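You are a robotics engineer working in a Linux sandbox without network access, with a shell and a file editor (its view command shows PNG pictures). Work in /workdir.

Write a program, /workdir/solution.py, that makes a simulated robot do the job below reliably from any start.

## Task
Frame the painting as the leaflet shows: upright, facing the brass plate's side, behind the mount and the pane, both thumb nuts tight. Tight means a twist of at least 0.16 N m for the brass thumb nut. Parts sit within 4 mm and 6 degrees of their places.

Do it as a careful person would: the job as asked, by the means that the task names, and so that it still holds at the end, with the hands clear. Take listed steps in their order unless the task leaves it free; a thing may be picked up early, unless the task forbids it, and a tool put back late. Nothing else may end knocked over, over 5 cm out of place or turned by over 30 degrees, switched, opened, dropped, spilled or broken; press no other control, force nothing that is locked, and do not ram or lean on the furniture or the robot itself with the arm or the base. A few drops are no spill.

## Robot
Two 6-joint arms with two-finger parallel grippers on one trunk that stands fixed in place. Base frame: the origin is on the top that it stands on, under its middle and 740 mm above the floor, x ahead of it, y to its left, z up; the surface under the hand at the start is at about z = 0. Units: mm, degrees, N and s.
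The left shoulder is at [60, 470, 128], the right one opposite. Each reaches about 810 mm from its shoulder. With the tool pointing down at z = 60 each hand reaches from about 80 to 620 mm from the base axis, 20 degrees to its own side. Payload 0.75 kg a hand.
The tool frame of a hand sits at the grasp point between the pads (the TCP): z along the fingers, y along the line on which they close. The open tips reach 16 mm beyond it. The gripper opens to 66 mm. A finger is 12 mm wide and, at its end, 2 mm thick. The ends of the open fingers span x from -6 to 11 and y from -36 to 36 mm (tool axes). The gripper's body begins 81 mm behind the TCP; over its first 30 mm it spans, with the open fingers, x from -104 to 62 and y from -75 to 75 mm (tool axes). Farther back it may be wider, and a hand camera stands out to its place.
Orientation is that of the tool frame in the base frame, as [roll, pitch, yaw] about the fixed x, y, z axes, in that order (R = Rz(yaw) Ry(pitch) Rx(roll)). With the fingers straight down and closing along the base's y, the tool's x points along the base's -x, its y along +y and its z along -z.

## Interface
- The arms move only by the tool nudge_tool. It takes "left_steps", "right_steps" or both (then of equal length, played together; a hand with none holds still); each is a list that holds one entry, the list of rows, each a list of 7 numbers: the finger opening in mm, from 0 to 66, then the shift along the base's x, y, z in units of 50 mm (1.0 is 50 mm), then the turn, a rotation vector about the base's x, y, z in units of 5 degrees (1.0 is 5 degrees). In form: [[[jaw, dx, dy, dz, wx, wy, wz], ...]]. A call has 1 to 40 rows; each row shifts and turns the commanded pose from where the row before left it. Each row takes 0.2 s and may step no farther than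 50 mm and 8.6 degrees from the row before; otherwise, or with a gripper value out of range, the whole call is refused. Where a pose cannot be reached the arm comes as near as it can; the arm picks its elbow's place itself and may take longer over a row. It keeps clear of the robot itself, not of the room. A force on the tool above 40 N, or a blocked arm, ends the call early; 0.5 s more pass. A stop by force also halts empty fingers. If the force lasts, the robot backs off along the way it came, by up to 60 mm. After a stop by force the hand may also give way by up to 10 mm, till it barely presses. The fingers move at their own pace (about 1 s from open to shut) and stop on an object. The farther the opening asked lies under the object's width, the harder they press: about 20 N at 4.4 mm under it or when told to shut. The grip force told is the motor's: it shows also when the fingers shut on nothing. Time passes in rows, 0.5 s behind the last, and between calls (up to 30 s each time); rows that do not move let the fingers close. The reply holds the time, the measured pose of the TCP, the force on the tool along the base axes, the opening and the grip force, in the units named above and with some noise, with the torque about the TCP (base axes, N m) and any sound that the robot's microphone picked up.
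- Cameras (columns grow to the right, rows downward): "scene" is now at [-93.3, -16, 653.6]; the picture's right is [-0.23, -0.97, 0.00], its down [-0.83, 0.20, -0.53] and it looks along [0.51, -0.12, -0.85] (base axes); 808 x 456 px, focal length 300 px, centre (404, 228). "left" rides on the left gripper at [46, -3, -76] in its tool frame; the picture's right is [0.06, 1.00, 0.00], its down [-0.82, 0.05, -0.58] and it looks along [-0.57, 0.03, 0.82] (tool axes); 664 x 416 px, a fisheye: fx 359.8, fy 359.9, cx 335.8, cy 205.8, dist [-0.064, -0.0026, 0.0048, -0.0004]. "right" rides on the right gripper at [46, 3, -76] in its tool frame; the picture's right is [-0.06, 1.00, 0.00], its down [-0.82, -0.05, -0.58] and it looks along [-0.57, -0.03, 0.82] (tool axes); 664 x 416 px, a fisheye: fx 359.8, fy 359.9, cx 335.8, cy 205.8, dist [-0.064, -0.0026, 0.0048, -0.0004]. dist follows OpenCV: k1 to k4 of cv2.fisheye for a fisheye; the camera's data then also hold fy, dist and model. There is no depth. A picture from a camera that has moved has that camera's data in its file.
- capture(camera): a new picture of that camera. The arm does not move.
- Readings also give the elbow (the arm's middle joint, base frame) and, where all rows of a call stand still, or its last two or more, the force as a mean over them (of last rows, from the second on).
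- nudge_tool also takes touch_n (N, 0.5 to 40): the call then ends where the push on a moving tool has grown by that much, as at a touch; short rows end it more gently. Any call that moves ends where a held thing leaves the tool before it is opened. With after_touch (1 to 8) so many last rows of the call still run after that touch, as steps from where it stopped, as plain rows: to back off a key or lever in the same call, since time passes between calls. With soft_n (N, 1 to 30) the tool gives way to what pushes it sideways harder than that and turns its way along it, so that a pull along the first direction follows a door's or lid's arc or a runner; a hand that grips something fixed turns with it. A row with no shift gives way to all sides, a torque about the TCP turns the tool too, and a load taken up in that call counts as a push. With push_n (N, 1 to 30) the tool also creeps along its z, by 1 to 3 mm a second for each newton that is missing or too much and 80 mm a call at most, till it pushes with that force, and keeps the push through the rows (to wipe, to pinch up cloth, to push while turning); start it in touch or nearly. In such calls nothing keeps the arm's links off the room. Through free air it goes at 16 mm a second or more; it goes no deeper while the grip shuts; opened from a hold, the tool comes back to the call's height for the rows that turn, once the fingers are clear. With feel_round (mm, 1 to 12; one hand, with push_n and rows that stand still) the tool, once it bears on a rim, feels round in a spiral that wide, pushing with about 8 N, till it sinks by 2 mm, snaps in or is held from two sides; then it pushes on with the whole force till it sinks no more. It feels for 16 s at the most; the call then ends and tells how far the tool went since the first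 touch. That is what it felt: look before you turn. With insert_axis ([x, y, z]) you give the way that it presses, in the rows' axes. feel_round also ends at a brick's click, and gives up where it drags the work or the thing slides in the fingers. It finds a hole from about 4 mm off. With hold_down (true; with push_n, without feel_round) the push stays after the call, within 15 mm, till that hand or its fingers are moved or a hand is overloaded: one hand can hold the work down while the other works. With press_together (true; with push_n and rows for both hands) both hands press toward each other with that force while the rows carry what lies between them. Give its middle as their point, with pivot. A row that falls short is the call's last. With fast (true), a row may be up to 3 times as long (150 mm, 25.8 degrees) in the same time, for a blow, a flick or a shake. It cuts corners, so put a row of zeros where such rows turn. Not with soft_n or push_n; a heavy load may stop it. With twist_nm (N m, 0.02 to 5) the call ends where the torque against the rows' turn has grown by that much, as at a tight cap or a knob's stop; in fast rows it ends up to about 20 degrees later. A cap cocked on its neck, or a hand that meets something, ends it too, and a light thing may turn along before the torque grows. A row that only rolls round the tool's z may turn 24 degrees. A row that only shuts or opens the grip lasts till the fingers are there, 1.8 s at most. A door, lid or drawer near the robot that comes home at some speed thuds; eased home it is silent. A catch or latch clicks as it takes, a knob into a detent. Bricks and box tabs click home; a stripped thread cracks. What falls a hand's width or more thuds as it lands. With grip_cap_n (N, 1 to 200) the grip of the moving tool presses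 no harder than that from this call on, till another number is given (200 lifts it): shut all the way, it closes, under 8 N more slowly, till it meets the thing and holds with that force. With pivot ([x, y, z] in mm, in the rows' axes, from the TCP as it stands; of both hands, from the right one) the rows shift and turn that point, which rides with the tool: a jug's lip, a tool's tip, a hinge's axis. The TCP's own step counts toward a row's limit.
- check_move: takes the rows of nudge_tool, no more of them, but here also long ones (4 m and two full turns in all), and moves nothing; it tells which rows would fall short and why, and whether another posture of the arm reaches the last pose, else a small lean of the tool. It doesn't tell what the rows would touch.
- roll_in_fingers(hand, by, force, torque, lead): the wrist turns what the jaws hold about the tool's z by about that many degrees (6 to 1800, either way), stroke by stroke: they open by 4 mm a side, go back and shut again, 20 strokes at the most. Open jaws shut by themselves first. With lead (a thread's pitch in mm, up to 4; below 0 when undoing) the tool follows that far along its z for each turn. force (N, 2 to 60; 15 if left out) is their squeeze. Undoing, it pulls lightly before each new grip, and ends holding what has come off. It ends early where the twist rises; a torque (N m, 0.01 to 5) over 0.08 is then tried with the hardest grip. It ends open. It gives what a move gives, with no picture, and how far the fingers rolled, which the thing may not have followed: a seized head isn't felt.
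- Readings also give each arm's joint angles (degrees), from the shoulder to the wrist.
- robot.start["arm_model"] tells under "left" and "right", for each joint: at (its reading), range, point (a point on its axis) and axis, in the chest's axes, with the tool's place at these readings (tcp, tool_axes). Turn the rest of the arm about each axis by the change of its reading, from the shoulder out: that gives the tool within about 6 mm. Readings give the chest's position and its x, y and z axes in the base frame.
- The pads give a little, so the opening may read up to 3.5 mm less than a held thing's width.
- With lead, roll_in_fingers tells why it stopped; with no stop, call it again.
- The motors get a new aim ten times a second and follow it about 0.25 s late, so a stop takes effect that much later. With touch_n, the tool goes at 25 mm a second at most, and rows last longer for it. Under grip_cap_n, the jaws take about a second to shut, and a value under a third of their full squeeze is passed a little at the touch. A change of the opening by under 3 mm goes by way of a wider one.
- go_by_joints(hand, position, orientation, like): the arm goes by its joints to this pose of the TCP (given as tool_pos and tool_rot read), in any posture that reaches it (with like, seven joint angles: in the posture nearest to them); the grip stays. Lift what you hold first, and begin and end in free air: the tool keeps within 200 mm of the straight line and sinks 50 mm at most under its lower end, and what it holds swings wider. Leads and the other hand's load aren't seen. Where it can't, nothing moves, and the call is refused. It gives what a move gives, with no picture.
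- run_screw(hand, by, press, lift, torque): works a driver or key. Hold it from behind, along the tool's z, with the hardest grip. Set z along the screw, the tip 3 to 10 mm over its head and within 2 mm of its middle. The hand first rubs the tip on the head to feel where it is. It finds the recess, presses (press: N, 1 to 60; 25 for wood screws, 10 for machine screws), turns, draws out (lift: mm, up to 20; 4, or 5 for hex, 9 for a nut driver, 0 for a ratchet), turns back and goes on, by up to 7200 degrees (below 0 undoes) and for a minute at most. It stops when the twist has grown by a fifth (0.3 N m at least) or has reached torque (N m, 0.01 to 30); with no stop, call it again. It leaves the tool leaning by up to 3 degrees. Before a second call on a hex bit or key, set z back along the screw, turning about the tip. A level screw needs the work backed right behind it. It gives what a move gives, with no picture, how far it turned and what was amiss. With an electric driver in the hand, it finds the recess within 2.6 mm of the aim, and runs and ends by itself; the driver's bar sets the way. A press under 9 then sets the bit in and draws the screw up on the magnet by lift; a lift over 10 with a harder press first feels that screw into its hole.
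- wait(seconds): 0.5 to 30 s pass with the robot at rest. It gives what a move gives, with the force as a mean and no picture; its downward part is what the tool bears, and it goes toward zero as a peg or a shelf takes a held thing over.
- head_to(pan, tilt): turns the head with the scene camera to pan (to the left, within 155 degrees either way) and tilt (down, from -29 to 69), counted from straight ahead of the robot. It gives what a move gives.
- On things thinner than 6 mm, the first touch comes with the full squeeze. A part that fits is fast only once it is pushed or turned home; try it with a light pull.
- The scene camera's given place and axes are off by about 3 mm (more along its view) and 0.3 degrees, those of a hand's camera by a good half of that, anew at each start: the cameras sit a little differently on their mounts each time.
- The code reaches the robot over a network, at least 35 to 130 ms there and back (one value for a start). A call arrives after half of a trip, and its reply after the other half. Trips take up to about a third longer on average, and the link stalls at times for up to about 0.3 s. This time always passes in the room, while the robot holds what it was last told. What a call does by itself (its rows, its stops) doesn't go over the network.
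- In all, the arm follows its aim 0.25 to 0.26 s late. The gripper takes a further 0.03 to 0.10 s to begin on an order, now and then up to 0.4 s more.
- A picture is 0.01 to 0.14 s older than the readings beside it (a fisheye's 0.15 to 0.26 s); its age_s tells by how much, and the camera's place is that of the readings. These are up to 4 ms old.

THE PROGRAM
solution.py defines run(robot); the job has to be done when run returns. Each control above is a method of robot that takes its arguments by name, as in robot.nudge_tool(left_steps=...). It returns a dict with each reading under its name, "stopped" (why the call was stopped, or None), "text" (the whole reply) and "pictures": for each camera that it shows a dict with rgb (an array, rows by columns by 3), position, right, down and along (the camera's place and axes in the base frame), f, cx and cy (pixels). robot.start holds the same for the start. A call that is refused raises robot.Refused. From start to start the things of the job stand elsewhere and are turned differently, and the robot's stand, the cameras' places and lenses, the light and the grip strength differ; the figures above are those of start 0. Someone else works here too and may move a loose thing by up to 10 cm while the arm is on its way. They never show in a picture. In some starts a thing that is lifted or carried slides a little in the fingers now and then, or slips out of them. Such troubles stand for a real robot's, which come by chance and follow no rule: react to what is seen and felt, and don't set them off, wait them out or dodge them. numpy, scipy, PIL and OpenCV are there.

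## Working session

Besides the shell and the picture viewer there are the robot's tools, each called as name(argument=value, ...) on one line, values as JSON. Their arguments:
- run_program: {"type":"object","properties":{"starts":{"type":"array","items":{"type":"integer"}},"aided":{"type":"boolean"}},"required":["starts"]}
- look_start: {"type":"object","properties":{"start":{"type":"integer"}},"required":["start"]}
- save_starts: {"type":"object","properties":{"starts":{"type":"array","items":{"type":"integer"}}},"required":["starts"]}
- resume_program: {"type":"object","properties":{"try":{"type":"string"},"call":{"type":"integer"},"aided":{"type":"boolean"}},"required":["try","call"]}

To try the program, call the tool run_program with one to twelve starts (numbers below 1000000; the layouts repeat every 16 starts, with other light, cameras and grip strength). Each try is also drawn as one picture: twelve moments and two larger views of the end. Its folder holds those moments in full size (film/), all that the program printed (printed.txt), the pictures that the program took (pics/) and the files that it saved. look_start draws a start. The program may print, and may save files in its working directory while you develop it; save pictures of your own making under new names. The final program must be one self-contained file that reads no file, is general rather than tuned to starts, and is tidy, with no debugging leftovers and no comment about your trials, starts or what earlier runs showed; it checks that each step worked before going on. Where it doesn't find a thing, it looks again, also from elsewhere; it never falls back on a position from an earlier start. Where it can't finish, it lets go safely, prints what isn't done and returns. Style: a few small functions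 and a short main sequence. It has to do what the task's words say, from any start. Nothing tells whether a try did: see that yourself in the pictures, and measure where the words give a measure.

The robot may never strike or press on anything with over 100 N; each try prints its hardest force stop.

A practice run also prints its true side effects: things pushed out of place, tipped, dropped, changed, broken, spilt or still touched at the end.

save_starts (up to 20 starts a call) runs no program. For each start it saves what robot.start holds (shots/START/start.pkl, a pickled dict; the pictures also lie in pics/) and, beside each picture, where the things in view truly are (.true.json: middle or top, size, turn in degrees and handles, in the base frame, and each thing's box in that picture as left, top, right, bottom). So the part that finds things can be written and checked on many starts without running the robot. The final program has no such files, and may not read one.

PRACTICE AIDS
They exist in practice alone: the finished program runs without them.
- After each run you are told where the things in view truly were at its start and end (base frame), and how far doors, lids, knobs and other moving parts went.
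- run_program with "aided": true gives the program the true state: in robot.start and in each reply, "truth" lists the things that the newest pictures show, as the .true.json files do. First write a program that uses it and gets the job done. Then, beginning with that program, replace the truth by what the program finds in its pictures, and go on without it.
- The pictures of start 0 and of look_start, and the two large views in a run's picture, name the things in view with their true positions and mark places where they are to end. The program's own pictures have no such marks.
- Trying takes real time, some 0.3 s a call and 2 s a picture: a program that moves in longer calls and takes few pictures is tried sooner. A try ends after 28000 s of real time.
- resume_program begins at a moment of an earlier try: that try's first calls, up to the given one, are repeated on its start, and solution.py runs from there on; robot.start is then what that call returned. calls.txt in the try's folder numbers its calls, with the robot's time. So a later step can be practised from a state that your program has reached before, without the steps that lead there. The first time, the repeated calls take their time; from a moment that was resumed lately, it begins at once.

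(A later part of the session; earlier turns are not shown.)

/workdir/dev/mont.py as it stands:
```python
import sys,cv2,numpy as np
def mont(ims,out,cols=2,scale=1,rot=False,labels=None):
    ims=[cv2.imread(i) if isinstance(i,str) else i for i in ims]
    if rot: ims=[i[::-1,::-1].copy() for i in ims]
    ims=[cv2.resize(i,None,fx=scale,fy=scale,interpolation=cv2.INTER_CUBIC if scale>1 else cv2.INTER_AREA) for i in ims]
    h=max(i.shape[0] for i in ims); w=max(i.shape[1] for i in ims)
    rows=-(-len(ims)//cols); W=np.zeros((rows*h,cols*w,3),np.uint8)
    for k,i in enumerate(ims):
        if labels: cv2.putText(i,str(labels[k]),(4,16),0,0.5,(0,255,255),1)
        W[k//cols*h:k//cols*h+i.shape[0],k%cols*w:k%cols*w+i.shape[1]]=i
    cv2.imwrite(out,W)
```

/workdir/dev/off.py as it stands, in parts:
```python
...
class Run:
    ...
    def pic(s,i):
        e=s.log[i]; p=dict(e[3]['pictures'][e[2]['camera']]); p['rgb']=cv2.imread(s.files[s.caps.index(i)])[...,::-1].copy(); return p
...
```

run_program(starts=[212,213,214,215,218,221,222,225], aided=true)

```text
start 212: the program ran to its end; ended at 1542 s after 780 calls; force stops 0; side effects: none; picture: runs/027_start212/film.png
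truly, at the start (base frame, mm): grooved frame side middle [334.0, -135.0, 52.0], turned 27.0 degrees; grooved frame side middle [294.0, -72.0, 52.0], turned 1.0 degrees; wheat field painting middle [412.0, 351.0, 65.0], turned -97.0 degrees; cream window mount middle [521.0, 337.0, 65.0], turned -97.0 degrees; clear pane middle [466.0, 344.0, 65.0], turned -97.0 degrees; frame top rail middle [388.0, -320.0, 11.0], turned -57.0 degrees; brass thumb nut middle [387.0, -130.0, 11.0], turned -38.0 degrees; brass thumb nut middle [212.0, -339.0, 11.0], turned 173.0 degrees; slate plinth middle [330.0, 100.0, 83.0], turned -90.0 degrees; slotted block middle [466.0, 344.0, 15.0], turned -97.0 degrees; leaflet middle [589.0, -239.0, 133.0], turned -89.0 degrees
truly, at the end (base frame, mm): grooved frame side middle [324.0, 182.0, 88.0], turned 90.0 degrees; grooved frame side middle [326.0, 16.0, 88.0], turned -88.0 degrees; wheat field painting middle [334.0, 99.0, 87.0], turned -90.0 degrees; cream window mount middle [325.0, 100.0, 87.0], turned -90.0 degrees; clear pane middle [315.0, 100.0, 87.0], turned -90.0 degrees; frame top rail middle [325.0, 98.0, 145.0], turned 90.0 degrees; brass thumb nut middle [326.0, 12.0, 166.0], turned -163.0 degrees; brass thumb nut middle [325.0, 184.0, 166.0], turned -57.0 degrees; slotted block middle [466.0, 344.0, 15.0], turned -97.0 degrees
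left thumb nut: the thumb nut is not where it was
The painting is framed.
calls 780 cpu 155 troubles 1

start 213: the program ran to its end; ended at 1466 s after 759 calls; force stops 0; side effects: none; picture: runs/027_start213/film.png
truly, at the start (base frame, mm): grooved frame side middle [196.0, -71.0, 52.0], turned -19.0 degrees; grooved frame side middle [118.0, -69.0, 52.0], turned 17.0 degrees; wheat field painting middle [209.0, 314.0, 65.0], turned -83.0 degrees; cream window mount middle [318.0, 326.0, 65.0], turned -83.0 degrees; clear pane middle [264.0, 320.0, 65.0], turned -83.0 degrees; frame top rail middle [394.0, -237.0, 11.0], turned 90.0 degrees; brass thumb nut middle [335.0, -177.0, 11.0], turned 82.0 degrees; brass thumb nut middle [331.0, -315.0, 11.0], turned 78.0 degrees; slotted block middle [264.0, 320.0, 15.0], turned -83.0 degrees; slate plinth middle [330.0, 100.0, 83.0], turned -90.0 degrees; leaflet middle [584.0, -268.0, 133.0], turned -78.0 degrees
truly, at the end (base frame, mm): grooved frame side middle [324.0, 18.0, 88.0], turned -91.0 degrees; grooved frame side middle [328.0, 183.0, 88.0], turned 88.0 degrees; wheat field painting middle [336.0, 100.0, 87.0], turned -91.0 degrees; cream window mount middle [326.0, 100.0, 87.0], turned -91.0 degrees; clear pane middle [316.0, 101.0, 87.0], turned -91.0 degrees; frame top rail middle [326.0, 100.0, 145.0], turned 88.0 degrees; brass thumb nut middle [324.0, 14.0, 166.0], turned -81.0 degrees; brass thumb nut middle [329.0, 186.0, 166.0], turned 169.0 degrees; slotted block middle [264.0, 320.0, 15.0], turned -83.0 degrees; leaflet middle [584.0, -268.0, 133.0], turned -78.0 degrees
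The painting is framed.
calls 759 cpu 141 troubles 0

start 214: the program ran to its end; ended at 1394 s after 724 calls; force stops 0; side effects: none; picture: runs/027_start214/film.png
truly, at the start (base frame, mm): grooved frame side middle [167.0, 50.0, 52.0], turned -55.0 degrees; grooved frame side middle [142.0, -76.0, 52.0], turned 122.0 degrees; wheat field painting middle [340.0, 364.0, 65.0], turned -93.0 degrees; cream window mount middle [450.0, 357.0, 65.0], turned -93.0 degrees; clear pane middle [395.0, 360.0, 65.0], turned -93.0 degrees; frame top rail middle [369.0, -136.0, 11.0], turned 80.0 degrees; brass thumb nut middle [325.0, -276.0, 11.0], turned 31.0 degrees; brass thumb nut middle [215.0, -340.0, 11.0], turned -113.0 degrees; slate plinth middle [280.0, 100.0, 83.0], turned -90.0 degrees; slotted block middle [395.0, 360.0, 15.0], turned -93.0 degrees; leaflet middle [566.0, -252.0, 133.0], turned -89.0 degrees
truly, at the end (base frame, mm): grooved frame side middle [277.0, 5.0, 88.0], turned -91.0 degrees; grooved frame side middle [279.0, 170.0, 88.0], turned 88.0 degrees; wheat field painting middle [287.0, 87.0, 87.0], turned -91.0 degrees; cream window mount middle [278.0, 87.0, 87.0], turned -91.0 degrees; clear pane middle [268.0, 87.0, 87.0], turned -91.0 degrees; frame top rail middle [278.0, 87.0, 145.0], turned 89.0 degrees; brass thumb nut middle [277.0, 1.0, 166.0], turned -122.0 degrees; brass thumb nut middle [280.0, 173.0, 166.0], turned 47.0 degrees; slotted block middle [395.0, 360.0, 15.0], turned -93.0 degrees; leaflet middle [566.0, -252.0, 133.0], turned -89.0 degrees
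The painting is framed.
calls 724 cpu 114 troubles 0

start 215: the program ran to its end; ended at 1364 s after 705 calls; force stops 0; side effects: none; picture: runs/027_start215/film.png
truly, at the start (base frame, mm): grooved frame side middle [163.0, 14.0, 52.0], turned 158.0 degrees; grooved frame side middle [223.0, -68.0, 52.0], turned 23.0 degrees; wheat field painting middle [320.0, 421.0, 65.0], turned -101.0 degrees; cream window mount middle [428.0, 400.0, 65.0], turned -101.0 degrees; clear pane middle [374.0, 410.0, 65.0], turned -101.0 degrees; frame top rail middle [345.0, -182.0, 11.0], turned 91.0 degrees; brass thumb nut middle [242.0, -122.0, 11.0], turned 2.0 degrees; brass thumb nut middle [350.0, -417.0, 11.0], turned 135.0 degrees; slate plinth middle [330.0, 100.0, 83.0], turned -90.0 degrees; leaflet middle [522.0, -128.0, 133.0], turned -87.0 degrees; slotted block middle [374.0, 410.0, 15.0], turned -101.0 degrees
truly, at the end (base frame, mm): grooved frame side middle [324.0, 14.0, 88.0], turned -92.0 degrees; grooved frame side middle [327.0, 180.0, 88.0], turned 90.0 degrees; wheat field painting middle [335.0, 97.0, 87.0], turned -91.0 degrees; cream window mount middle [326.0, 98.0, 87.0], turned -91.0 degrees; clear pane middle [316.0, 99.0, 87.0], turned -91.0 degrees; frame top rail middle [326.0, 97.0, 145.0], turned 89.0 degrees; brass thumb nut middle [324.0, 11.0, 166.0], turned -83.0 degrees; brass thumb nut middle [327.0, 183.0, 166.0], turned 118.0 degrees; slotted block middle [374.0, 410.0, 15.0], turned -101.0 degrees
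The painting is framed.
calls 705 cpu 128 troubles 0

start 218: the program ran to its end; ended at 1371 s after 734 calls; force stops 0; side effects: none; picture: runs/027_start218/film.png
truly, at the start (base frame, mm): grooved frame side middle [377.0, -119.0, 52.0], turned 112.0 degrees; grooved frame side middle [171.0, -140.0, 52.0], turned -90.0 degrees; wheat field painting middle [251.0, 420.0, 65.0], turned -125.0 degrees; cream window mount middle [341.0, 357.0, 65.0], turned -125.0 degrees; clear pane middle [296.0, 388.0, 65.0], turned -125.0 degrees; frame top rail middle [461.0, 37.0, 11.0], turned 85.0 degrees; brass thumb nut middle [371.0, -299.0, 11.0], turned -121.0 degrees; brass thumb nut middle [401.0, -222.0, 11.0], turned -29.0 degrees; slate plinth middle [330.0, 100.0, 83.0], turned -90.0 degrees; slotted block middle [296.0, 388.0, 15.0], turned -125.0 degrees; leaflet middle [611.0, -242.0, 133.0], turned -89.0 degrees
truly, at the end (base frame, mm): grooved frame side middle [328.0, 180.0, 88.0], turned 90.0 degrees; grooved frame side middle [324.0, 15.0, 88.0], turned -93.0 degrees; wheat field painting middle [335.0, 98.0, 87.0], turned -91.0 degrees; cream window mount middle [326.0, 98.0, 87.0], turned -91.0 degrees; clear pane middle [317.0, 98.0, 87.0], turned -91.0 degrees; frame top rail middle [326.0, 97.0, 145.0], turned 89.0 degrees; brass thumb nut middle [328.0, 183.0, 166.0], turned -43.0 degrees; brass thumb nut middle [324.0, 11.0, 166.0], turned -175.0 degrees; slotted block middle [296.0, 388.0, 15.0], turned -125.0 degrees
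The painting is framed.
calls 734 cpu 130 troubles 0

start 221: the program ran to its end; ended at 1319 s after 724 calls; force stops 0; side effects: none; picture: runs/027_start221/film.png
truly, at the start (base frame, mm): grooved frame side middle [143.0, -132.0, 52.0], turned -167.0 degrees; grooved frame side middle [159.0, -237.0, 52.0], turned 113.0 degrees; wheat field painting middle [312.0, 360.0, 65.0], turned -119.0 degrees; cream window mount middle [408.0, 306.0, 65.0], turned -119.0 degrees; clear pane middle [360.0, 333.0, 65.0], turned -119.0 degrees; frame top rail middle [301.0, -187.0, 11.0], turned -79.0 degrees; brass thumb nut middle [284.0, -359.0, 11.0], turned -91.0 degrees; brass thumb nut middle [249.0, -503.0, 11.0], turned 119.0 degrees; slate plinth middle [230.0, 50.0, 83.0], turned -90.0 degrees; slotted block middle [360.0, 333.0, 15.0], turned -119.0 degrees; leaflet middle [510.0, -326.0, 133.0], turned -91.0 degrees
truly, at the end (base frame, mm): grooved frame side middle [228.0, 131.0, 88.0], turned 91.0 degrees; grooved frame side middle [227.0, -34.0, 88.0], turned -91.0 degrees; wheat field painting middle [237.0, 50.0, 87.0], turned -90.0 degrees; cream window mount middle [227.0, 50.0, 87.0], turned -91.0 degrees; clear pane middle [218.0, 50.0, 87.0], turned -90.0 degrees; frame top rail middle [227.0, 48.0, 145.0], turned 90.0 degrees; brass thumb nut middle [226.0, -37.0, 166.0], turned -106.0 degrees; brass thumb nut middle [228.0, 135.0, 166.0], turned 35.0 degrees; slotted block middle [360.0, 333.0, 15.0], turned -119.0 degrees; leaflet middle [510.0, -326.0, 133.0], turned -91.0 degrees
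The painting is framed.
calls 724 cpu 112 troubles 0

start 222: the program ran to its end; ended at 1364 s after 711 calls; force stops 0; side effects: none; picture: runs/027_start222/film.png
truly, at the start (base frame, mm): grooved frame side middle [173.0, -84.0, 52.0], turned -5.0 degrees; grooved frame side middle [179.0, -235.0, 52.0], turned 56.0 degrees; wheat field painting middle [164.0, 305.0, 65.0], turned -98.0 degrees; cream window mount middle [273.0, 289.0, 65.0], turned -98.0 degrees; clear pane middle [219.0, 297.0, 65.0], turned -98.0 degrees; frame top rail middle [299.0, -253.0, 11.0], turned 71.0 degrees; brass thumb nut middle [147.0, -367.0, 11.0], turned -129.0 degrees; brass thumb nut middle [356.0, -405.0, 11.0], turned -93.0 degrees; slate plinth middle [280.0, 0.0, 83.0], turned -90.0 degrees; slotted block middle [219.0, 297.0, 15.0], turned -98.0 degrees; leaflet middle [498.0, -391.0, 133.0], turned -91.0 degrees
truly, at the end (base frame, mm): grooved frame side middle [281.0, 84.0, 88.0], turned 89.0 degrees; grooved frame side middle [276.0, -82.0, 88.0], turned -92.0 degrees; wheat field painting middle [289.0, 2.0, 87.0], turned -92.0 degrees; cream window mount middle [279.0, 2.0, 87.0], turned -92.0 degrees; clear pane middle [270.0, 2.0, 87.0], turned -92.0 degrees; frame top rail middle [279.0, 1.0, 145.0], turned 88.0 degrees; brass thumb nut middle [281.0, 87.0, 166.0], turned 16.0 degrees; brass thumb nut middle [276.0, -84.0, 166.0], turned 3.0 degrees; leaflet middle [498.0, -391.0, 133.0], turned -91.0 degrees; slotted block middle [219.0, 297.0, 15.0], turned -98.0 degrees
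left thumb nut: the thumb nut is not seen on its rod
The painting is framed.
calls 711 cpu 116 troubles 1

start 225: the program ran to its end; ended at 1773 s after 1004 calls; force stops 0; side effects: none; picture: runs/027_start225/film.png
truly, at the start (base frame, mm): grooved frame side middle [160.0, -69.0, 52.0], turned 175.0 degrees; grooved frame side middle [278.0, -171.0, 52.0], turned 43.0 degrees; wheat field painting middle [266.0, 307.0, 65.0], turned -67.0 degrees; cream window mount middle [367.0, 351.0, 65.0], turned -67.0 degrees; clear pane middle [316.0, 329.0, 65.0], turned -67.0 degrees; frame top rail middle [179.0, 80.0, 11.0], turned -105.0 degrees; brass thumb nut middle [275.0, -288.0, 11.0], turned -116.0 degrees; brass thumb nut middle [360.0, -423.0, 11.0], turned -131.0 degrees; slotted block middle [316.0, 329.0, 15.0], turned -67.0 degrees; slate plinth middle [330.0, 100.0, 83.0], turned -90.0 degrees; leaflet middle [546.0, -280.0, 133.0], turned -106.0 degrees
truly, at the end (base frame, mm): grooved frame side middle [303.0, 172.0, 88.0], turned 99.0 degrees; grooved frame side middle [326.0, 8.0, 88.0], turned -82.0 degrees; wheat field painting middle [324.0, 92.0, 87.0], turned -82.0 degrees; cream window mount middle [314.0, 91.0, 87.0], turned -82.0 degrees; clear pane middle [305.0, 89.0, 87.0], turned -82.0 degrees; frame top rail middle [315.0, 90.0, 150.0], turned 98.0 degrees; brass thumb nut middle [303.0, 175.0, 166.0], turned -95.0 degrees; brass thumb nut middle [327.0, 5.0, 166.0], turned 14.0 degrees; slotted block middle [316.0, 329.0, 15.0], turned -67.0 degrees; leaflet middle [546.0, -280.0, 133.0], turned -106.0 degrees
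right side: the right arm does not reach
top rail: the left arm was stopped in row 9 (left hand): the held thing left the tool; the commanded pose is now the measured one
left thumb nut: the thumb nut is not where it was
The painting is framed.
calls 1004 cpu 170 troubles 3
```

```bash
cd /workdir; grep -H AUDIT runs/027*/trace.txt | sed 's/runs.027_start//; s/.trace.txt//; s/ thumb nut//'; grep -n "TROUBLE\|> fill\|> pick\|> put_down\|> insert" runs/027_start225/trace.txt | cut -c1-170
```

```text
212:738 AUDIT right grip 33.30 free -0.00 0.15:0 0.07:0 0.17:0 0.19:0 0.21:1 0.28:2 0.31:3 0.36:4
212:776 AUDIT left grip 32.80 free -0.03 0.08:0 0.13:0 0.18:0 0.27:0 0.28:1 0.32:2 0.33:3 0.32:3 0.30:4
213:709 AUDIT right grip 33.30 free -0.02 0.22:0 0.21:1 0.15:1 0.12:1 0.14:0 0.21:0 0.23:1 0.28:2 0.34:3 0.36:4
213:755 AUDIT left grip 33.20 free -0.03 0.25:0 0.18:1 0.19:1 0.19:1 0.12:2 0.10:2 0.02:2 0.19:2 0.20:2 0.32:2 0.40:3 0.37:5
214:681 AUDIT right grip 33.20 free -0.04 0.06:0 0.00:0 0.04:0 0.17:0 0.21:1 0.22:2 0.24:4
214:720 AUDIT left grip 33.30 free -0.02 0.18:1 0.11:1 0.09:1 0.05:1 0.02:1 0.13:1 0.25:1 0.27:2 0.30:4
215:668 AUDIT right grip 33.00 free -0.01 0.15:0 0.10:1 -0.05:1 0.13:1 0.19:1 0.23:2 0.33:3 0.29:3 0.34:5
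215:701 AUDIT left grip 33.10 free -0.02 0.14:0 0.23:0 0.27:0 0.34:1 0.37:2 0.33:3 0.36:4
218:681 AUDIT right grip 32.40 free -0.03 0.21:1 0.14:1 0.07:1 -0.07:1 0.04:1 0.11:1 0.12:1 0.12:1 0.17:1 0.19:2 0.21:2 0.24:2 0.09:3 0.21:3 0.34:3 0.13:4
218:730 AUDIT left grip 33.20 free -0.02 0.25:0 0.24:1 0.17:1 0.14:1 0.10:1 -0.00:1 0.05:1 0.14:1 0.22:2 0.25:2 0.36:2 0.31:3 0.33:3 0.28:4
221:666 AUDIT right grip 26.10 free -0.03 0.21:0 0.15:0 0.17:1 0.14:1 0.14:1 -0.01:1 0.07:1 0.16:1 0.18:2 0.15:2 0.21:3 0.24:4
221:720 AUDIT left grip 26.60 free -0.01 0.21:0 0.22:1 0.16:1 0.06:1 0.13:1 0.17:1 0.15:1 0.21:1 0.24:2 0.25:2 0.25:2 0.25:3 0.26:3 0.02:3 0.23:3 0.15:3
222:656 AUDIT right grip 26.30 free -0.01 0.21:0 0.20:1 0.20:1 0.15:1 0.14:1 0.10:1 0.10:2 0.10:2 0.12:2 0.09:2 0.22:2 0.25:3 0.29:4
222:707 AUDIT left grip 26.00 free -0.04 0.04:0 -0.01:0 0.11:0 0.16:1 0.15:1 0.21:1 0.27:2 0.23:2 0.28:2 0.24:3 0.07:3 0.09:3 0.08:3 0.11:3 0.13:3 0.20:4
225:948 AUDIT right grip 32.90 free -0.00 0.05:0 0.12:0 0.17:0 0.21:0 0.19:0 0.27:0 0.29:1 0.17:2 0.16:5
225:1000 AUDIT left grip 33.40 free -0.00 0.07:0 0.13:0 0.13:0 0.21:0 0.27:1 0.26:1 0.26:1 0.32:2 0.08:2 0.26:2 0.17:3 0.16:5
51:28 > fill  right side
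84:30 > pick  right side7[279.5 -165.6 -0.0 | -0.0 -0.0 45.5] grip[3.4 0.0 92.3 | 180.0 -20.0 180.0] 35
108:41 > insert  side7[280.2 -165.8 23.2 | 0.5 0.1 43.6] right side 0
109:41 TROUBLE the right arm does not reach
110:41 > fill  right side
119:44 > put_down  side7[281.3 -164.8 59.7 | 0.4 -0.3 43.4] [366.5 -258.0 0.0 | 0.0 0.0 150.0]
165:55 > pick  right side7[363.9 -256.7 -0.0 | -0.0 0.0 150.0] grip[-1.9 -0.0 94.6 | 180.0 28.0 -0.0] 35
194:71 > insert  side7[363.8 -257.5 33.8 | 0.4 -0.1 151.0] right side 0
276:109 > fill  left side
306:113 > pick  left side8[157.3 -67.7 -0.2 | 0.1 -0.1 174.3] grip[-4.9 0.0 94.5 | 180.0 10.0 -0.0] 35
328:122 > insert  side8[158.6 -68.6 36.5 | 1.6 0.0 174.9] left side 0
384:145 > fill  painting
411:149 > pick  left painting3[267.9 309.7 14.2 | 0.2 -0.1 23.5] grip[-0.0 -3.5 101.0 | 180.0 0.0 90.0] 35
438:163 > insert  painting3[268.0 310.4 47.8 | 0.1 0.2 23.1] painting 0
488:183 > fill  mount
512:187 > pick  left mount4[369.0 353.5 13.5 | 0.3 -1.1 23.3] grip[-0.0 -3.5 101.0 | 180.0 0.0 90.0] 35
536:198 > insert  mount4[369.7 353.9 46.5 | 0.4 -0.0 23.3] mount 0
608:229 > fill  pane
632:233 > pick  left pane5[318.0 331.9 14.1 | 0.1 0.2 23.3] grip[-0.0 -3.5 101.0 | 180.0 0.0 90.0] 35
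656:244 > insert  pane5[317.2 332.3 48.5 | 0.4 0.4 23.0] pane 0
708:266 > fill  top rail
729:270 > pick  left top rail6[179.4 82.0 -0.5 | -0.0 -0.1 -15.2] grip[-0.0 -3.5 21.5 | 180.0 0.0 90.0] 35
753:281 > insert  top rail6[178.2 82.4 34.2 | -0.1 0.2 -15.5] top rail 0
755:282 TROUBLE the left arm was stopped in row 9 (left hand): the held thing left the tool; the commanded pose is now the measured one
756:282 > fill  top rail
782:288 > pick  left top rail6[113.6 98.9 -0.0 | 0.0 -0.0 -12.2] grip[-0.0 -5.0 20.8 | 180.0 -10.0 90.0] 35
805:298 > insert  top rail6[115.3 99.8 29.8 | -0.1 -0.0 -12.0] top rail 1
955:382 > fill  right thumb nut
975:386 > pick  right thumb nut9[358.1 -419.6 -0.1 | -0.0 -0.0 2.9] grip[0.0 3.5 18.0 | -180.0 0.0 -90.0] 35
1004:402 > put_down  thumb nut9[362.4 -422.3 31.9 | 0.0 0.4 2.7] [130.0 -20.0 0.0 | 0.0 0.0 120.0]
1017:409 > fill  right thumb nut
1033:412 > pick  left thumb nut9[130.7 -20.8 0.0 | 0.0 0.0 119.9] grip[-0.0 -3.5 18.0 | 180.0 0.0 90.0] 35
1057:423 > insert  thumb nut9[130.2 -21.1 33.1 | -0.1 0.0 119.4] right thumb nut 3
1337:621 > fill  right thumb nut
1448:686 > fill  left thumb nut
1464:691 > pick  right thumb nut10[274.3 -285.4 -0.1 | -0.0 -0.0 3.4] grip[3.0 1.7 18.0 | -180.0 0.0 -150.0] 35
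1473:693 TROUBLE the thumb nut is not where it was
1474:693 > fill  left thumb nut
1488:696 > pick  right thumb nut10[223.6 -272.0 -0.0 | 0.0 0.0 -0.6] grip[0.0 3.5 18.0 | -180.0 0.0 -90.0] 35
1513:708 > put_down  thumb nut10[223.1 -274.5 34.1 | -0.1 0.2 -6.7] [130.0 -20.0 0.0 | 0.0 0.0 120.0]
1529:718 > fill  left thumb nut
1540:721 > pick  left thumb nut10[129.9 -20.9 0.0 | 0.0 0.0 120.0] grip[-0.0 -3.5 18.0 | 180.0 0.0 90.0] 35
1563:730 > insert  thumb nut10[128.5 -20.9 35.6 | 0.2 0.3 122.5] left thumb nut 1
```

View /workdir/runs/027_start225/film.png

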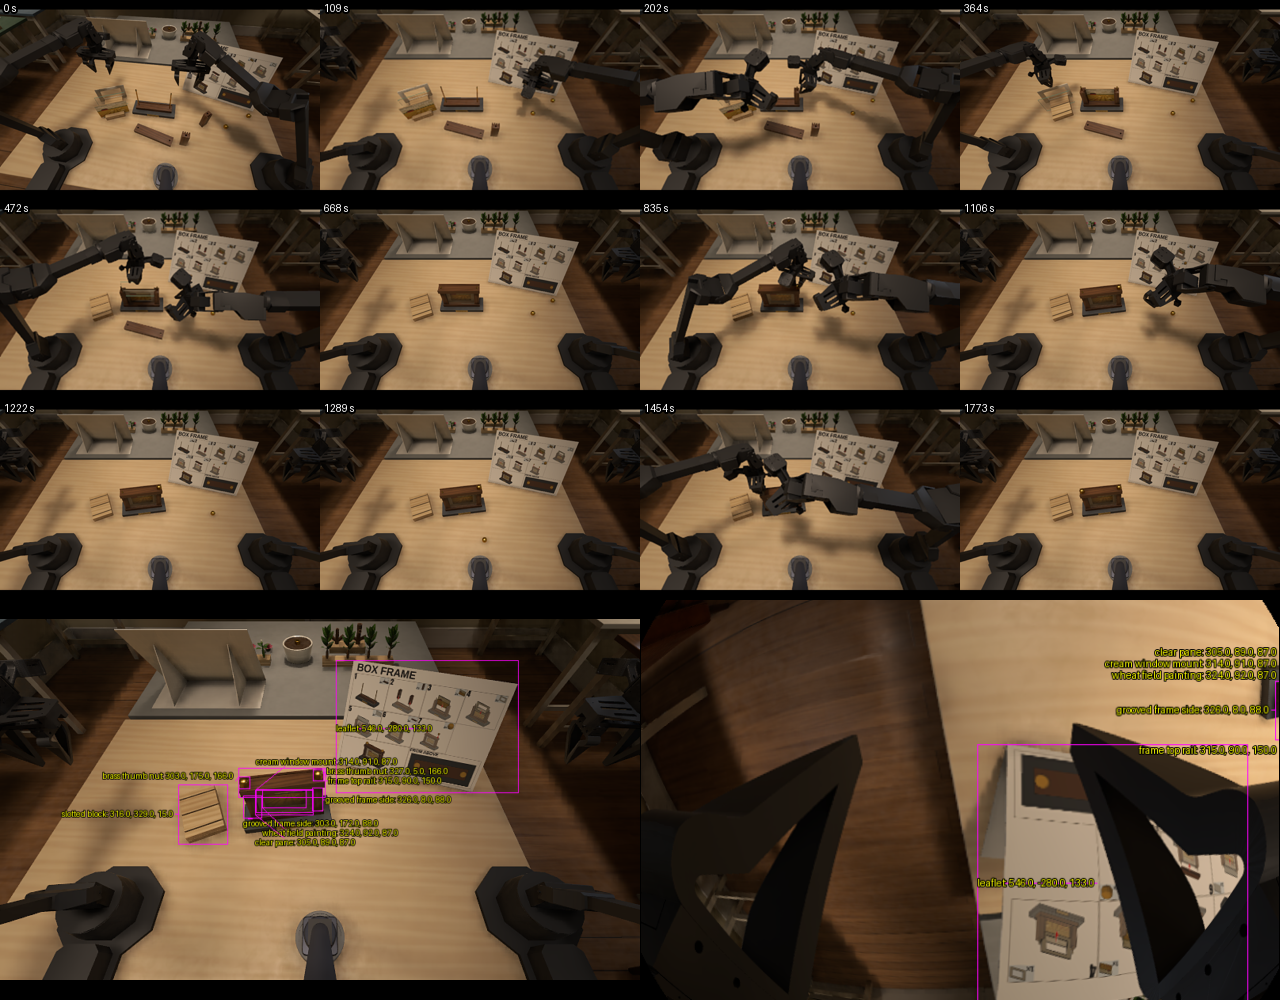

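```bash
cd /workdir && sed -n '753,804p;925,955p' runs/027_start225/trace.txt | grep -v "capture\|> holds\|plinth0\|> search" | cut -c1-215; cat dev/show.py dev/off.py; ls runs/027_start225/pics | grep png | awk -F_ '$1>300 && $1<330' | tr '\n' ' '
```

```text
281 > insert  top rail6[178.2 82.4 34.2 | -0.1 0.2 -15.5] top rail 0
282   move l 20 t 518.70 [179.3 78.1 230.8 | 179.8 0.5 74.6] lag [-19.39  -8.78  11.41   0.09  -0.6   -3.81] w 0.00 Tz 0.05 stopped in row 9 (left hand): the held thing left the tool; the commanded pose is now the m
282 TROUBLE the left arm was stopped in row 9 (left hand): the held thing left the tool; the commanded pose is now the measured one
282 > fill  top rail
282 > free_hands  top rail
282 > lose  top rail6[180.3 81.3 210.0 | -0.6 0.1 -15.7] top rail
282 > forget top rail6[180.3 81.3 210.0 | -0.6 0.1 -15.7]
282 < forget None top rail6
282 < lose None top rail6
283   move l 3 t 520.10 [179.0 77.9 229.0 | 179.7 0.5 74.5] lag [-0.09  1.12  0.88  0.09 -0.4   0.03] w 12.00 Tz 0.05 
284   move l 8 t 522.20 [178.5 79.3 263.1 | -179.9 -0.1 74.7] lag [-0.12  0.19  2.45  0.11 -0.99 -0.19] w 12.00 Tz 0.03 
284 < free_hands None
285 go_by_joints {'hand': 'left', 'position': [175.0716452738762, 79.66669592143205, 277.5643525694655], 'orientation': [-178.00523071403617, 2.6493638335603444, 75.5318092097552], 'like': [72.2, 10.0, 0.0, 70.5, 3.
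286   move l 28 t 529.20 [259.8 487.0 303.3 | 179.9 0.0 -175.2] lag [-0.33  0.94 -0.04  0.19 -0.13  0.07] w 12.00 Tz -0.00 
287 head_to {'pan': 0, 'tilt': 55} None 
288     fits h0:0.92 h1:0.89
288    = True leaflet1[456.7 -253.1 0.9 | -0.0 0.1 -16.2] mid [ 549.4 -280.    17.1] TRUE [546.0, -280.0, 133.0] -106 0 Q h.89 h.89
288    confirm True leaflet 0.95
288     fits h9:0.80
288    = True thumb nut9[357.8 -419.8 -0.1 | -0.0 -0.0 2.9] mid [ 357.8 -419.8   10.4] TRUE [360.0, -423.0, 11.0] -131 0 Q h.80 h.83
288    confirm True thumb nut 0.77
288     fits h10:0.81
288    = True thumb nut10[274.2 -285.5 -0.1 | -0.0 -0.0 3.0] mid [ 274.2 -285.5   10.4] TRUE [275.0, -288.0, 11.0] -116 0 Q h.81 h.81
288    confirm True thumb nut 0.85
288 < search q0.85 top rail6[113.6 98.9 -0.0 | 0.0 -0.0 -12.2]
288 > choose  top rail
288 < choose (1.17 left grip[-0.0 -5.0 20.8 | 180.0 -10.0 90.0] 1)
288 > pick  left top rail6[113.6 98.9 -0.0 | 0.0 -0.0 -12.2] grip[-0.0 -5.0 20.8 | 180.0 -10.0 90.0] 35
289   move l 31 t 539.00 [110.4 84.0 73.8 | -180.0 -9.8 77.7] lag [ 0.12  0.32  0.12 -0.14 -0.19  0.27] w 65.80 Tz 0.00 
290     fits
290    = True top rail6[115.5 103.9 0.2 | -0.0 -0.0 -12.1] mid [115.5 103.9  10.7] TRUE [114.0, 98.0, 11.0] -102 180 Q l.58 l.83
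290    confirm True top rail 0.40
291   move l 5 t 540.90 [112.2 92.5 55.5 | 179.8 -9.7 78.0] lag [-0.29  0.09  0.06  0.   -0.02 -0.01] w 65.80 Tz -0.01 
292     fits
292    = True top rail6[115.8 104.4 0.5 | -0.0 -0.0 -12.1] mid [115.8 104.4  11. ] TRUE [114.0, 98.0, 11.0] -102 180 Q l.79 l.80
292    confirm True top rail 0.55
293   move l 8 t 543.50 [114.1 98.6 22.6 | 179.9 -9.8 77.8] lag [-0.19  0.15 -0.01 -0.02  0.   -0.09] w 65.80 Tz -0.08 
294   move l 3 t 544.60 [114.0 99.3 22.2 | -180.0 -9.9 77.8] lag [-0.19  0.17  0.07 -0.09  0.21 -0.05] w 65.80 Tz -0.07 
295   move l 3 t 546.20 [114.2 98.9 21.8 | 179.9 -9.7 77.7] lag [-0.15  0.15  0.16 -0.05 -0.11 -0.05] w 43.20 Tz 0.04 
296   move l 9 t 548.50 [115.2 98.5 55.3 | 179.7 -9.6 78.0] lag [-0.1   2.25  1.02  0.27 -0.61 -0.39] w 43.20 Tz -0.00 
298     fits h3:0.69 h4:0.81 h5:0.81 h7:0.76 h8:0.84
298    = True top rail6[115.3 99.8 29.8 | -0.1 -0.0 -12.0] mid [115.3  99.8  40.3] TRUE [114.0, 97.0, 44.0] -102 180 inhand [-2.7 -0.8 25.5 | 170.4 -0.3 90.0] Q l.75 h.34 l.80 h.48 h.71 l.76
298 < pick None top rail6[115.3 99.8 29.8 | -0.1 -0.0 -12.0]
373     fits r3:0.76 r4:0.58 r5:0.57 r7:0.69 r8:0.77
373    = True top rail6[332.3 102.5 171.2 | 0.8 0.7 -180.0] mid [332.2 102.7 181.7] TRUE [327.0, 102.0, 184.0] 90 179 inhand [-1.4 -1.8 25.1 | 170.9 -0.1 90.1] Q r.55 l.79 r.57 l.77 l.81 r.54
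373 < line_up None top rail6[332.3 102.5 171.2 | 0.8 0.7 -180.0]
374   move l 14 t 646.30 [332.6 102.9 180.0 | 179.4 -8.6 -89.9] lag [-0.05 -0.01  0.72 -0.02 -0.19 -0.03] w 43.20 Tz 0.01 
376     fits r4:0.50 r5:0.52 r7:0.69 r8:0.78
376    = True top rail6[334.5 100.5 155.6 | -0.2 -0.3 -180.0] mid [334.6 100.4 166.1] TRUE [330.0, 100.0, 169.0] 90 179 inhand [-1.4 -1.8 25.1 | 171.1 -0.2 90.1] Q r.63 l.80 r.64 l.79 l.81 r.63
376 > lower  top rail6[334.5 100.5 155.6 | -0.2 -0.3 -180.0] top rail  (right)
377   move l 6 t 649.00 [331.9 104.2 164.8 | 179.9 -9.1 -89.9] lag [ 0.22  2.13 -0.41  0.19  0.23 -0.06] w 43.20 Tz 0.02 
378     fits r4:0.43 r7:0.74 r8:0.81
378    = True top rail6[333.8 101.6 140.0 | 0.3 0.2 -180.0] mid [333.7 101.7 150.5] TRUE [329.0, 101.0, 153.0] 90 180 inhand [-1.4 -1.8 25.1 | 171.3 -0.3 90.1] Q r.65 r.65
378 < lower None top rail6[333.8 101.6 140.0 | 0.3 0.2 -180.0]
379   move l 3 t 650.80 [330.3 104.3 163.7 | 179.7 -9.0 -89.9] lag [ 0.1   2.07 -0.08  0.1   0.15 -0.12] w 65.90 Tz 0.07 
380   move l 8 t 653.00 [328.8 110.3 206.0 | 179.7 -9.0 -90.2] lag [-0.28  2.09  0.89 -0.09 -0.01  0.12] w 65.90 Tz 0.02 
382     fits r4:0.45 r7:0.75 r8:0.80
382    = True top rail6[331.8 102.9 134.3 | -0.5 0.3 -180.0] mid [331.7 102.8 144.8] TRUE [330.0, 101.0, 151.0] 90 180 Q r.54 l.73 r.59 l.74 l.79 r.59
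382 < holds True top rail6[331.8 102.9 134.3 | -0.5 0.3 -180.0]
382 < insert None top rail6[331.8 102.9 134.3 | -0.5 0.3 -180.0]
382 < fill True
382 > fill  right thumb nut
from off import *
# show.py run scale radius focus-index calls...
R=Run(sys.argv[1]); sc=float(sys.argv[2]); r=int(sys.argv[3]); k=int(sys.argv[4]); ims=[]
for i in map(int,sys.argv[5:]):
    w,v=R.view(i); t=w.things[k]
    nxt=[j for j in R.log if j>i and R.log[j][1]!='nudge_tool'][0]
    f=w.fit(v,t)
    box=around(v,apply(t.pose(),np.mean(t.shape.hull[0],0)),r) if r else None
    im=draw(w,v,[x for x in w.known() if x is not t and x is not w.leaflet],sc,box,1.5,[f])
    ims.append(im if v.camera is w.head else im[::-1,::-1].copy())
mont(ims,'../pics/a.png',max(1,min(len(ims),int(1400/ims[0].shape[1]))),labels=sys.argv[5:])
import sys,pickle,glob,json,time; sys.path[:0]=['/tmp','/workdir/dev']
import prog; from prog import *; from prog import _restore,_pp
from mont import mont
def truth(start):
    T=json.load(open(f'/workdir/shots/{start%16}/pics/000_scene.true.json'))['things']; return [(t['name'].split()[-1],tpose(t)) for t in T]
def tpose(t):
    n=t['name'].split()[-1]; x,y,_=t['centre']; P=shift(x,y,t['foot_top_z'][0])@turn('z',t['yaw']+(0 if n=='side' else 90))
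    return P@shift({'side':4,'leaflet':-96.5}.get(n,0))
class Run:
    def __init__(s,name):
        s.dir=glob.glob(f'/workdir/runs/{name}')[0]; s.log={e[0]:e for e in pickle.load(open(s.dir+'/log.pkl','rb'))}
        s.startno=int(s.dir.split('start')[1].split('_')[0]); s.start=pickle.load(open('/workdir/shots/0/start.pkl','rb'))
        s.caps=[i for i,e in s.log.items() if e[1]=='capture']
        s.files=[f for f in sorted(glob.glob(s.dir+'/pics/*.png'),key=lambda f:int(f.split('/')[-1].split('_')[0])) if not f.split('/')[-1].startswith('000')][-len(s.caps):]
    def pic(s,i):
        e=s.log[i]; p=dict(e[3]['pictures'][e[2]['camera']]); p['rgb']=cv2.imread(s.files[s.caps.index(i)])[...,::-1].copy(); return p
    def world(s,i):
        w=World(s); st=s.log[i][4]; _restore(w,st); w.link.reading=st['reading']
        w.link.picture=lambda c:s.pic(i); return w
    def view(s,i,w=None):
        if w is None: w=s.world(i)
        else: w.link.reading=s.log[i][4]['reading']; w.link.picture=lambda c:s.pic(i)
        c=s.log[i][2]['camera']; v=(w.head if c=='scene' else w.arms[c=='right']).view(); v.rgb=s.pic(i)['rgb']; return w,v
def draw(w,v,things=None,scale=2,box=None,gain=1.3,fits=()):
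    im=cv2.resize(np.clip(v.rgb[...,::-1]*gain,0,255).astype(np.uint8),None,fx=scale,fy=scale,interpolation=cv2.INTER_CUBIC)
    F=[]
    for t in (w.known() if things is None else things):
        F.append(Fit(v,t.shape,inverse(v.camera.eye())@t.pose(),np.eye(6),w.screens(v,[t])))
    for f in F+list(fits):
        for u in f.edges(f.pose)[0]: cv2.circle(im,tuple(np.rint(((u+.5)*scale-.5)*16).astype(int).tolist()),12,(0,255,0) if f in F else (255,0,255),-1,cv2.LINE_AA,4)
    if box is not None: b=(np.maximum(box,0)*scale).astype(int); im=im[b[1]:b[3],b[0]:b[2]]
    return im.copy()
def around(v,P,r): u=v.pixels(np.array(P,float)); return np.r_[u-r,u+r]
pp=_pp
301_scene.png 303_left.png 305_left.png 311_left.png 312_scene.png 319_scene.png 321_left.png 323_left.png 328_left.png 329_scene.png 
```

```bash
cd /workdir/dev && cat mont.py | head -20; python3 - <<'E'
from off import *
R=Run('027_start225')
print([ (i,R.log[i][2]['camera']) for i in R.caps if 266<i<310 or 370<i<386])
ims=[]
for i in (272,290,292,381):
    im=R.pic(i)['rgb'][...,::-1]; ims.append(np.clip(255*(im/255.)**0.6,0,255).astype(np.uint8)[::-1,::-1].copy())
mont(ims,'../pics/a.png',2)
E
sed -n '806,850p' ../runs/027_start225/trace.txt | grep -v "capture\|> holds\|plinth0\|> search\|fits" | cut -c1-215 | head -24
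```

```text
import sys,cv2,numpy as np
def mont(ims,out,cols=2,scale=1,rot=False,labels=None):
    ims=[cv2.imread(i) if isinstance(i,str) else i for i in ims]
    if rot: ims=[i[::-1,::-1].copy() for i in ims]
    ims=[cv2.resize(i,None,fx=scale,fy=scale,interpolation=cv2.INTER_CUBIC if scale>1 else cv2.INTER_AREA) for i in ims]
    h=max(i.shape[0] for i in ims); w=max(i.shape[1] for i in ims)
    rows=-(-len(ims)//cols); W=np.zeros((rows*h,cols*w,3),np.uint8)
    for k,i in enumerate(ims):
        if labels: cv2.putText(i,str(labels[k]),(4,16),0,0.5,(0,255,255),1)
        W[k//cols*h:k//cols*h+i.shape[0],k%cols*w:k%cols*w+i.shape[1]]=i
    cv2.imwrite(out,W)
[(270, 'scene'), (272, 'left'), (274, 'left'), (280, 'left'), (281, 'scene'), (288, 'scene'), (290, 'left'), (292, 'left'), (297, 'left'), (298, 'scene'), (301, 'right'), (302, 'left'), (372, 'right'), (373, 'left'), (375, 'right'), (376, 'left'), (378, 'right'), (381, 'right'), (382, 'left')]
299   move l 40 t 558.30 [331.4 102.3 208.0 | 179.1 -9.4 -90.2] lag [-0.17  2.67 -0.3   0.04  0.41 -0.11] w 43.20 Tz 0.01 
300   move r 35 t 565.90 [193.7 -1.9 274.4 | 179.9 35.2 -145.2] lag [-0.44 -0.31  2.02  0.8  -0.17 -0.27] w 65.90 Tz 0.03 
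302    = True top rail6[332.7 101.6 185.6 | -0.1 -0.5 179.9] mid [332.7 101.5 196.1] TRUE [329.0, 100.0, 197.0] 90 179 inhand [-2.3 -0.9 25.3 | 170.3 -0.0 89.9] Q r.51 l.77 r.63 l.57 l.80 r.49
302 > line_up  top rail6[332.7 101.6 185.6 | -0.1 -0.5 179.9]  (right left)
303   move l 5 t 568.40 [329.8 104.3 191.5 | -180.0 -10.1 -90.1] lag [ 0.02  2.39  0.08 -0.    0.09 -0.39] w 43.20 Tz -0.04 
304   move l 3 t 569.60 [329.7 104.4 191.6 | -179.9 -10.1 -90.4] lag [-0.26  2.52  0.12  0.04  0.08 -0.13] w 43.20 Tz -0.02 
305   move l 3 t 570.80 [329.5 104.8 191.9 | -179.9 -10.1 -90.4] lag [-0.25  2.43  0.19  0.16  0.1  -0.11] w 43.20 Tz -0.01 
306   move l 3 t 571.90 [329.7 104.9 192.3 | -179.9 -10.1 -90.4] lag [-0.22  2.43  0.1   0.16  0.19 -0.1 ] w 43.20 Tz -0.03 
307   move l 3 t 573.10 [329.7 105.0 192.7 | -179.9 -10.1 -90.4] lag [-0.21  2.41  0.05  0.16  0.28 -0.1 ] w 43.20 Tz -0.01 
308   move l 3 t 574.20 [329.6 105.0 192.8 | -179.9 -10.2 -90.4] lag [-0.19  2.31  0.14  0.09  0.18 -0.06] w 43.20 Tz -0.06 
309   move l 3 t 575.40 [329.9 105.4 194.8 | -179.8 -10.5 -90.2] lag [-0.05  2.08  0.12 -0.09  0.19 -0.11] w 43.20 Tz -0.02 
311    = True top rail6[332.1 102.3 171.7 | 1.0 0.3 -180.0] mid [332.  102.5 182.2] TRUE [328.0, 102.0, 184.0] 90 179 inhand [-1.9 -1.1 25.3 | 170.2 0.0 89.9] Q r.54 l.75 r.66 l.64 l.79 r.52
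311 < line_up None top rail6[332.1 102.3 171.7 | 1.0 0.3 -180.0]
312   move l 14 t 579.70 [330.7 105.2 187.4 | 179.5 -9.8 -90.1] lag [ 0.02 -1.28  0.26 -0.13  0.12  0.  ] w 43.20 Tz 0.01 
313   move l 4 t 581.10 [330.8 105.1 187.4 | 179.5 -9.8 -90.1] lag [ 0.02 -0.71  0.22 -0.13  0.13  0.  ] w 43.20 Tz -0.03 
314   move l 3 t 582.20 [330.9 105.0 187.4 | 179.5 -9.8 -90.1] lag [ 0.02 -0.71  0.18 -0.13  0.15 -0.  ] w 43.20 Tz 0.03 
316    = True top rail6[333.0 102.2 164.4 | 0.2 -0.2 -179.9] mid [333.1 102.3 174.9] TRUE [329.0, 102.0, 177.0] 90 180 inhand [-1.7 -1.2 25.2 | 170.2 -0.0 89.9] Q r.58 l.75 r.67 l.65 l.79 r.55
317   move l 10 t 585.80 [329.8 106.4 200.5 | -179.1 -11.2 -90.4] lag [-0.03  2.16  0.42 -0.03 -0.16  0.13] w 43.20 Tz -0.02 
319    = True top rail6[332.4 102.6 177.5 | 2.4 1.1 179.8] mid [332.2 103.  187.9] TRUE [328.0, 103.0, 190.0] 90 177 inhand [-1.2 -1.3 25.3 | 171.0 -0.0 90.0] Q r.64 l.75 r.72 l.67 l.79 r.62
319 > line_up  top rail6[332.4 102.6 177.5 | 2.4 1.1 179.8]  (right left)
320   move l 4 t 588.20 [330.9 106.6 193.2 | -179.9 -9.7 -90.3] lag [ 0.42  0.17  0.94 -0.28 -0.2   0.52] w 43.20 Tz -0.02 
321   move l 3 t 589.30 [331.0 106.4 193.4 | -179.9 -9.7 -90.3] lag [ 0.34  0.21  0.85 -0.3  -0.11  0.51] w 43.20 Tz -0.02 
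322   move l 3 t 590.50 [331.5 106.6 193.4 | -179.6 -9.4 -89.9] lag [ 0.18  0.21  0.81  0.2  -0.13 -0.15] w 43.20 Tz 0.01 
323   move l 3 t 591.70 [331.0 106.1 193.5 | -179.7 -9.5 -90.1] lag [ 0.16  0.24  0.77  0.21 -0.1  -0.14] w 43.20 Tz 0.00 
```

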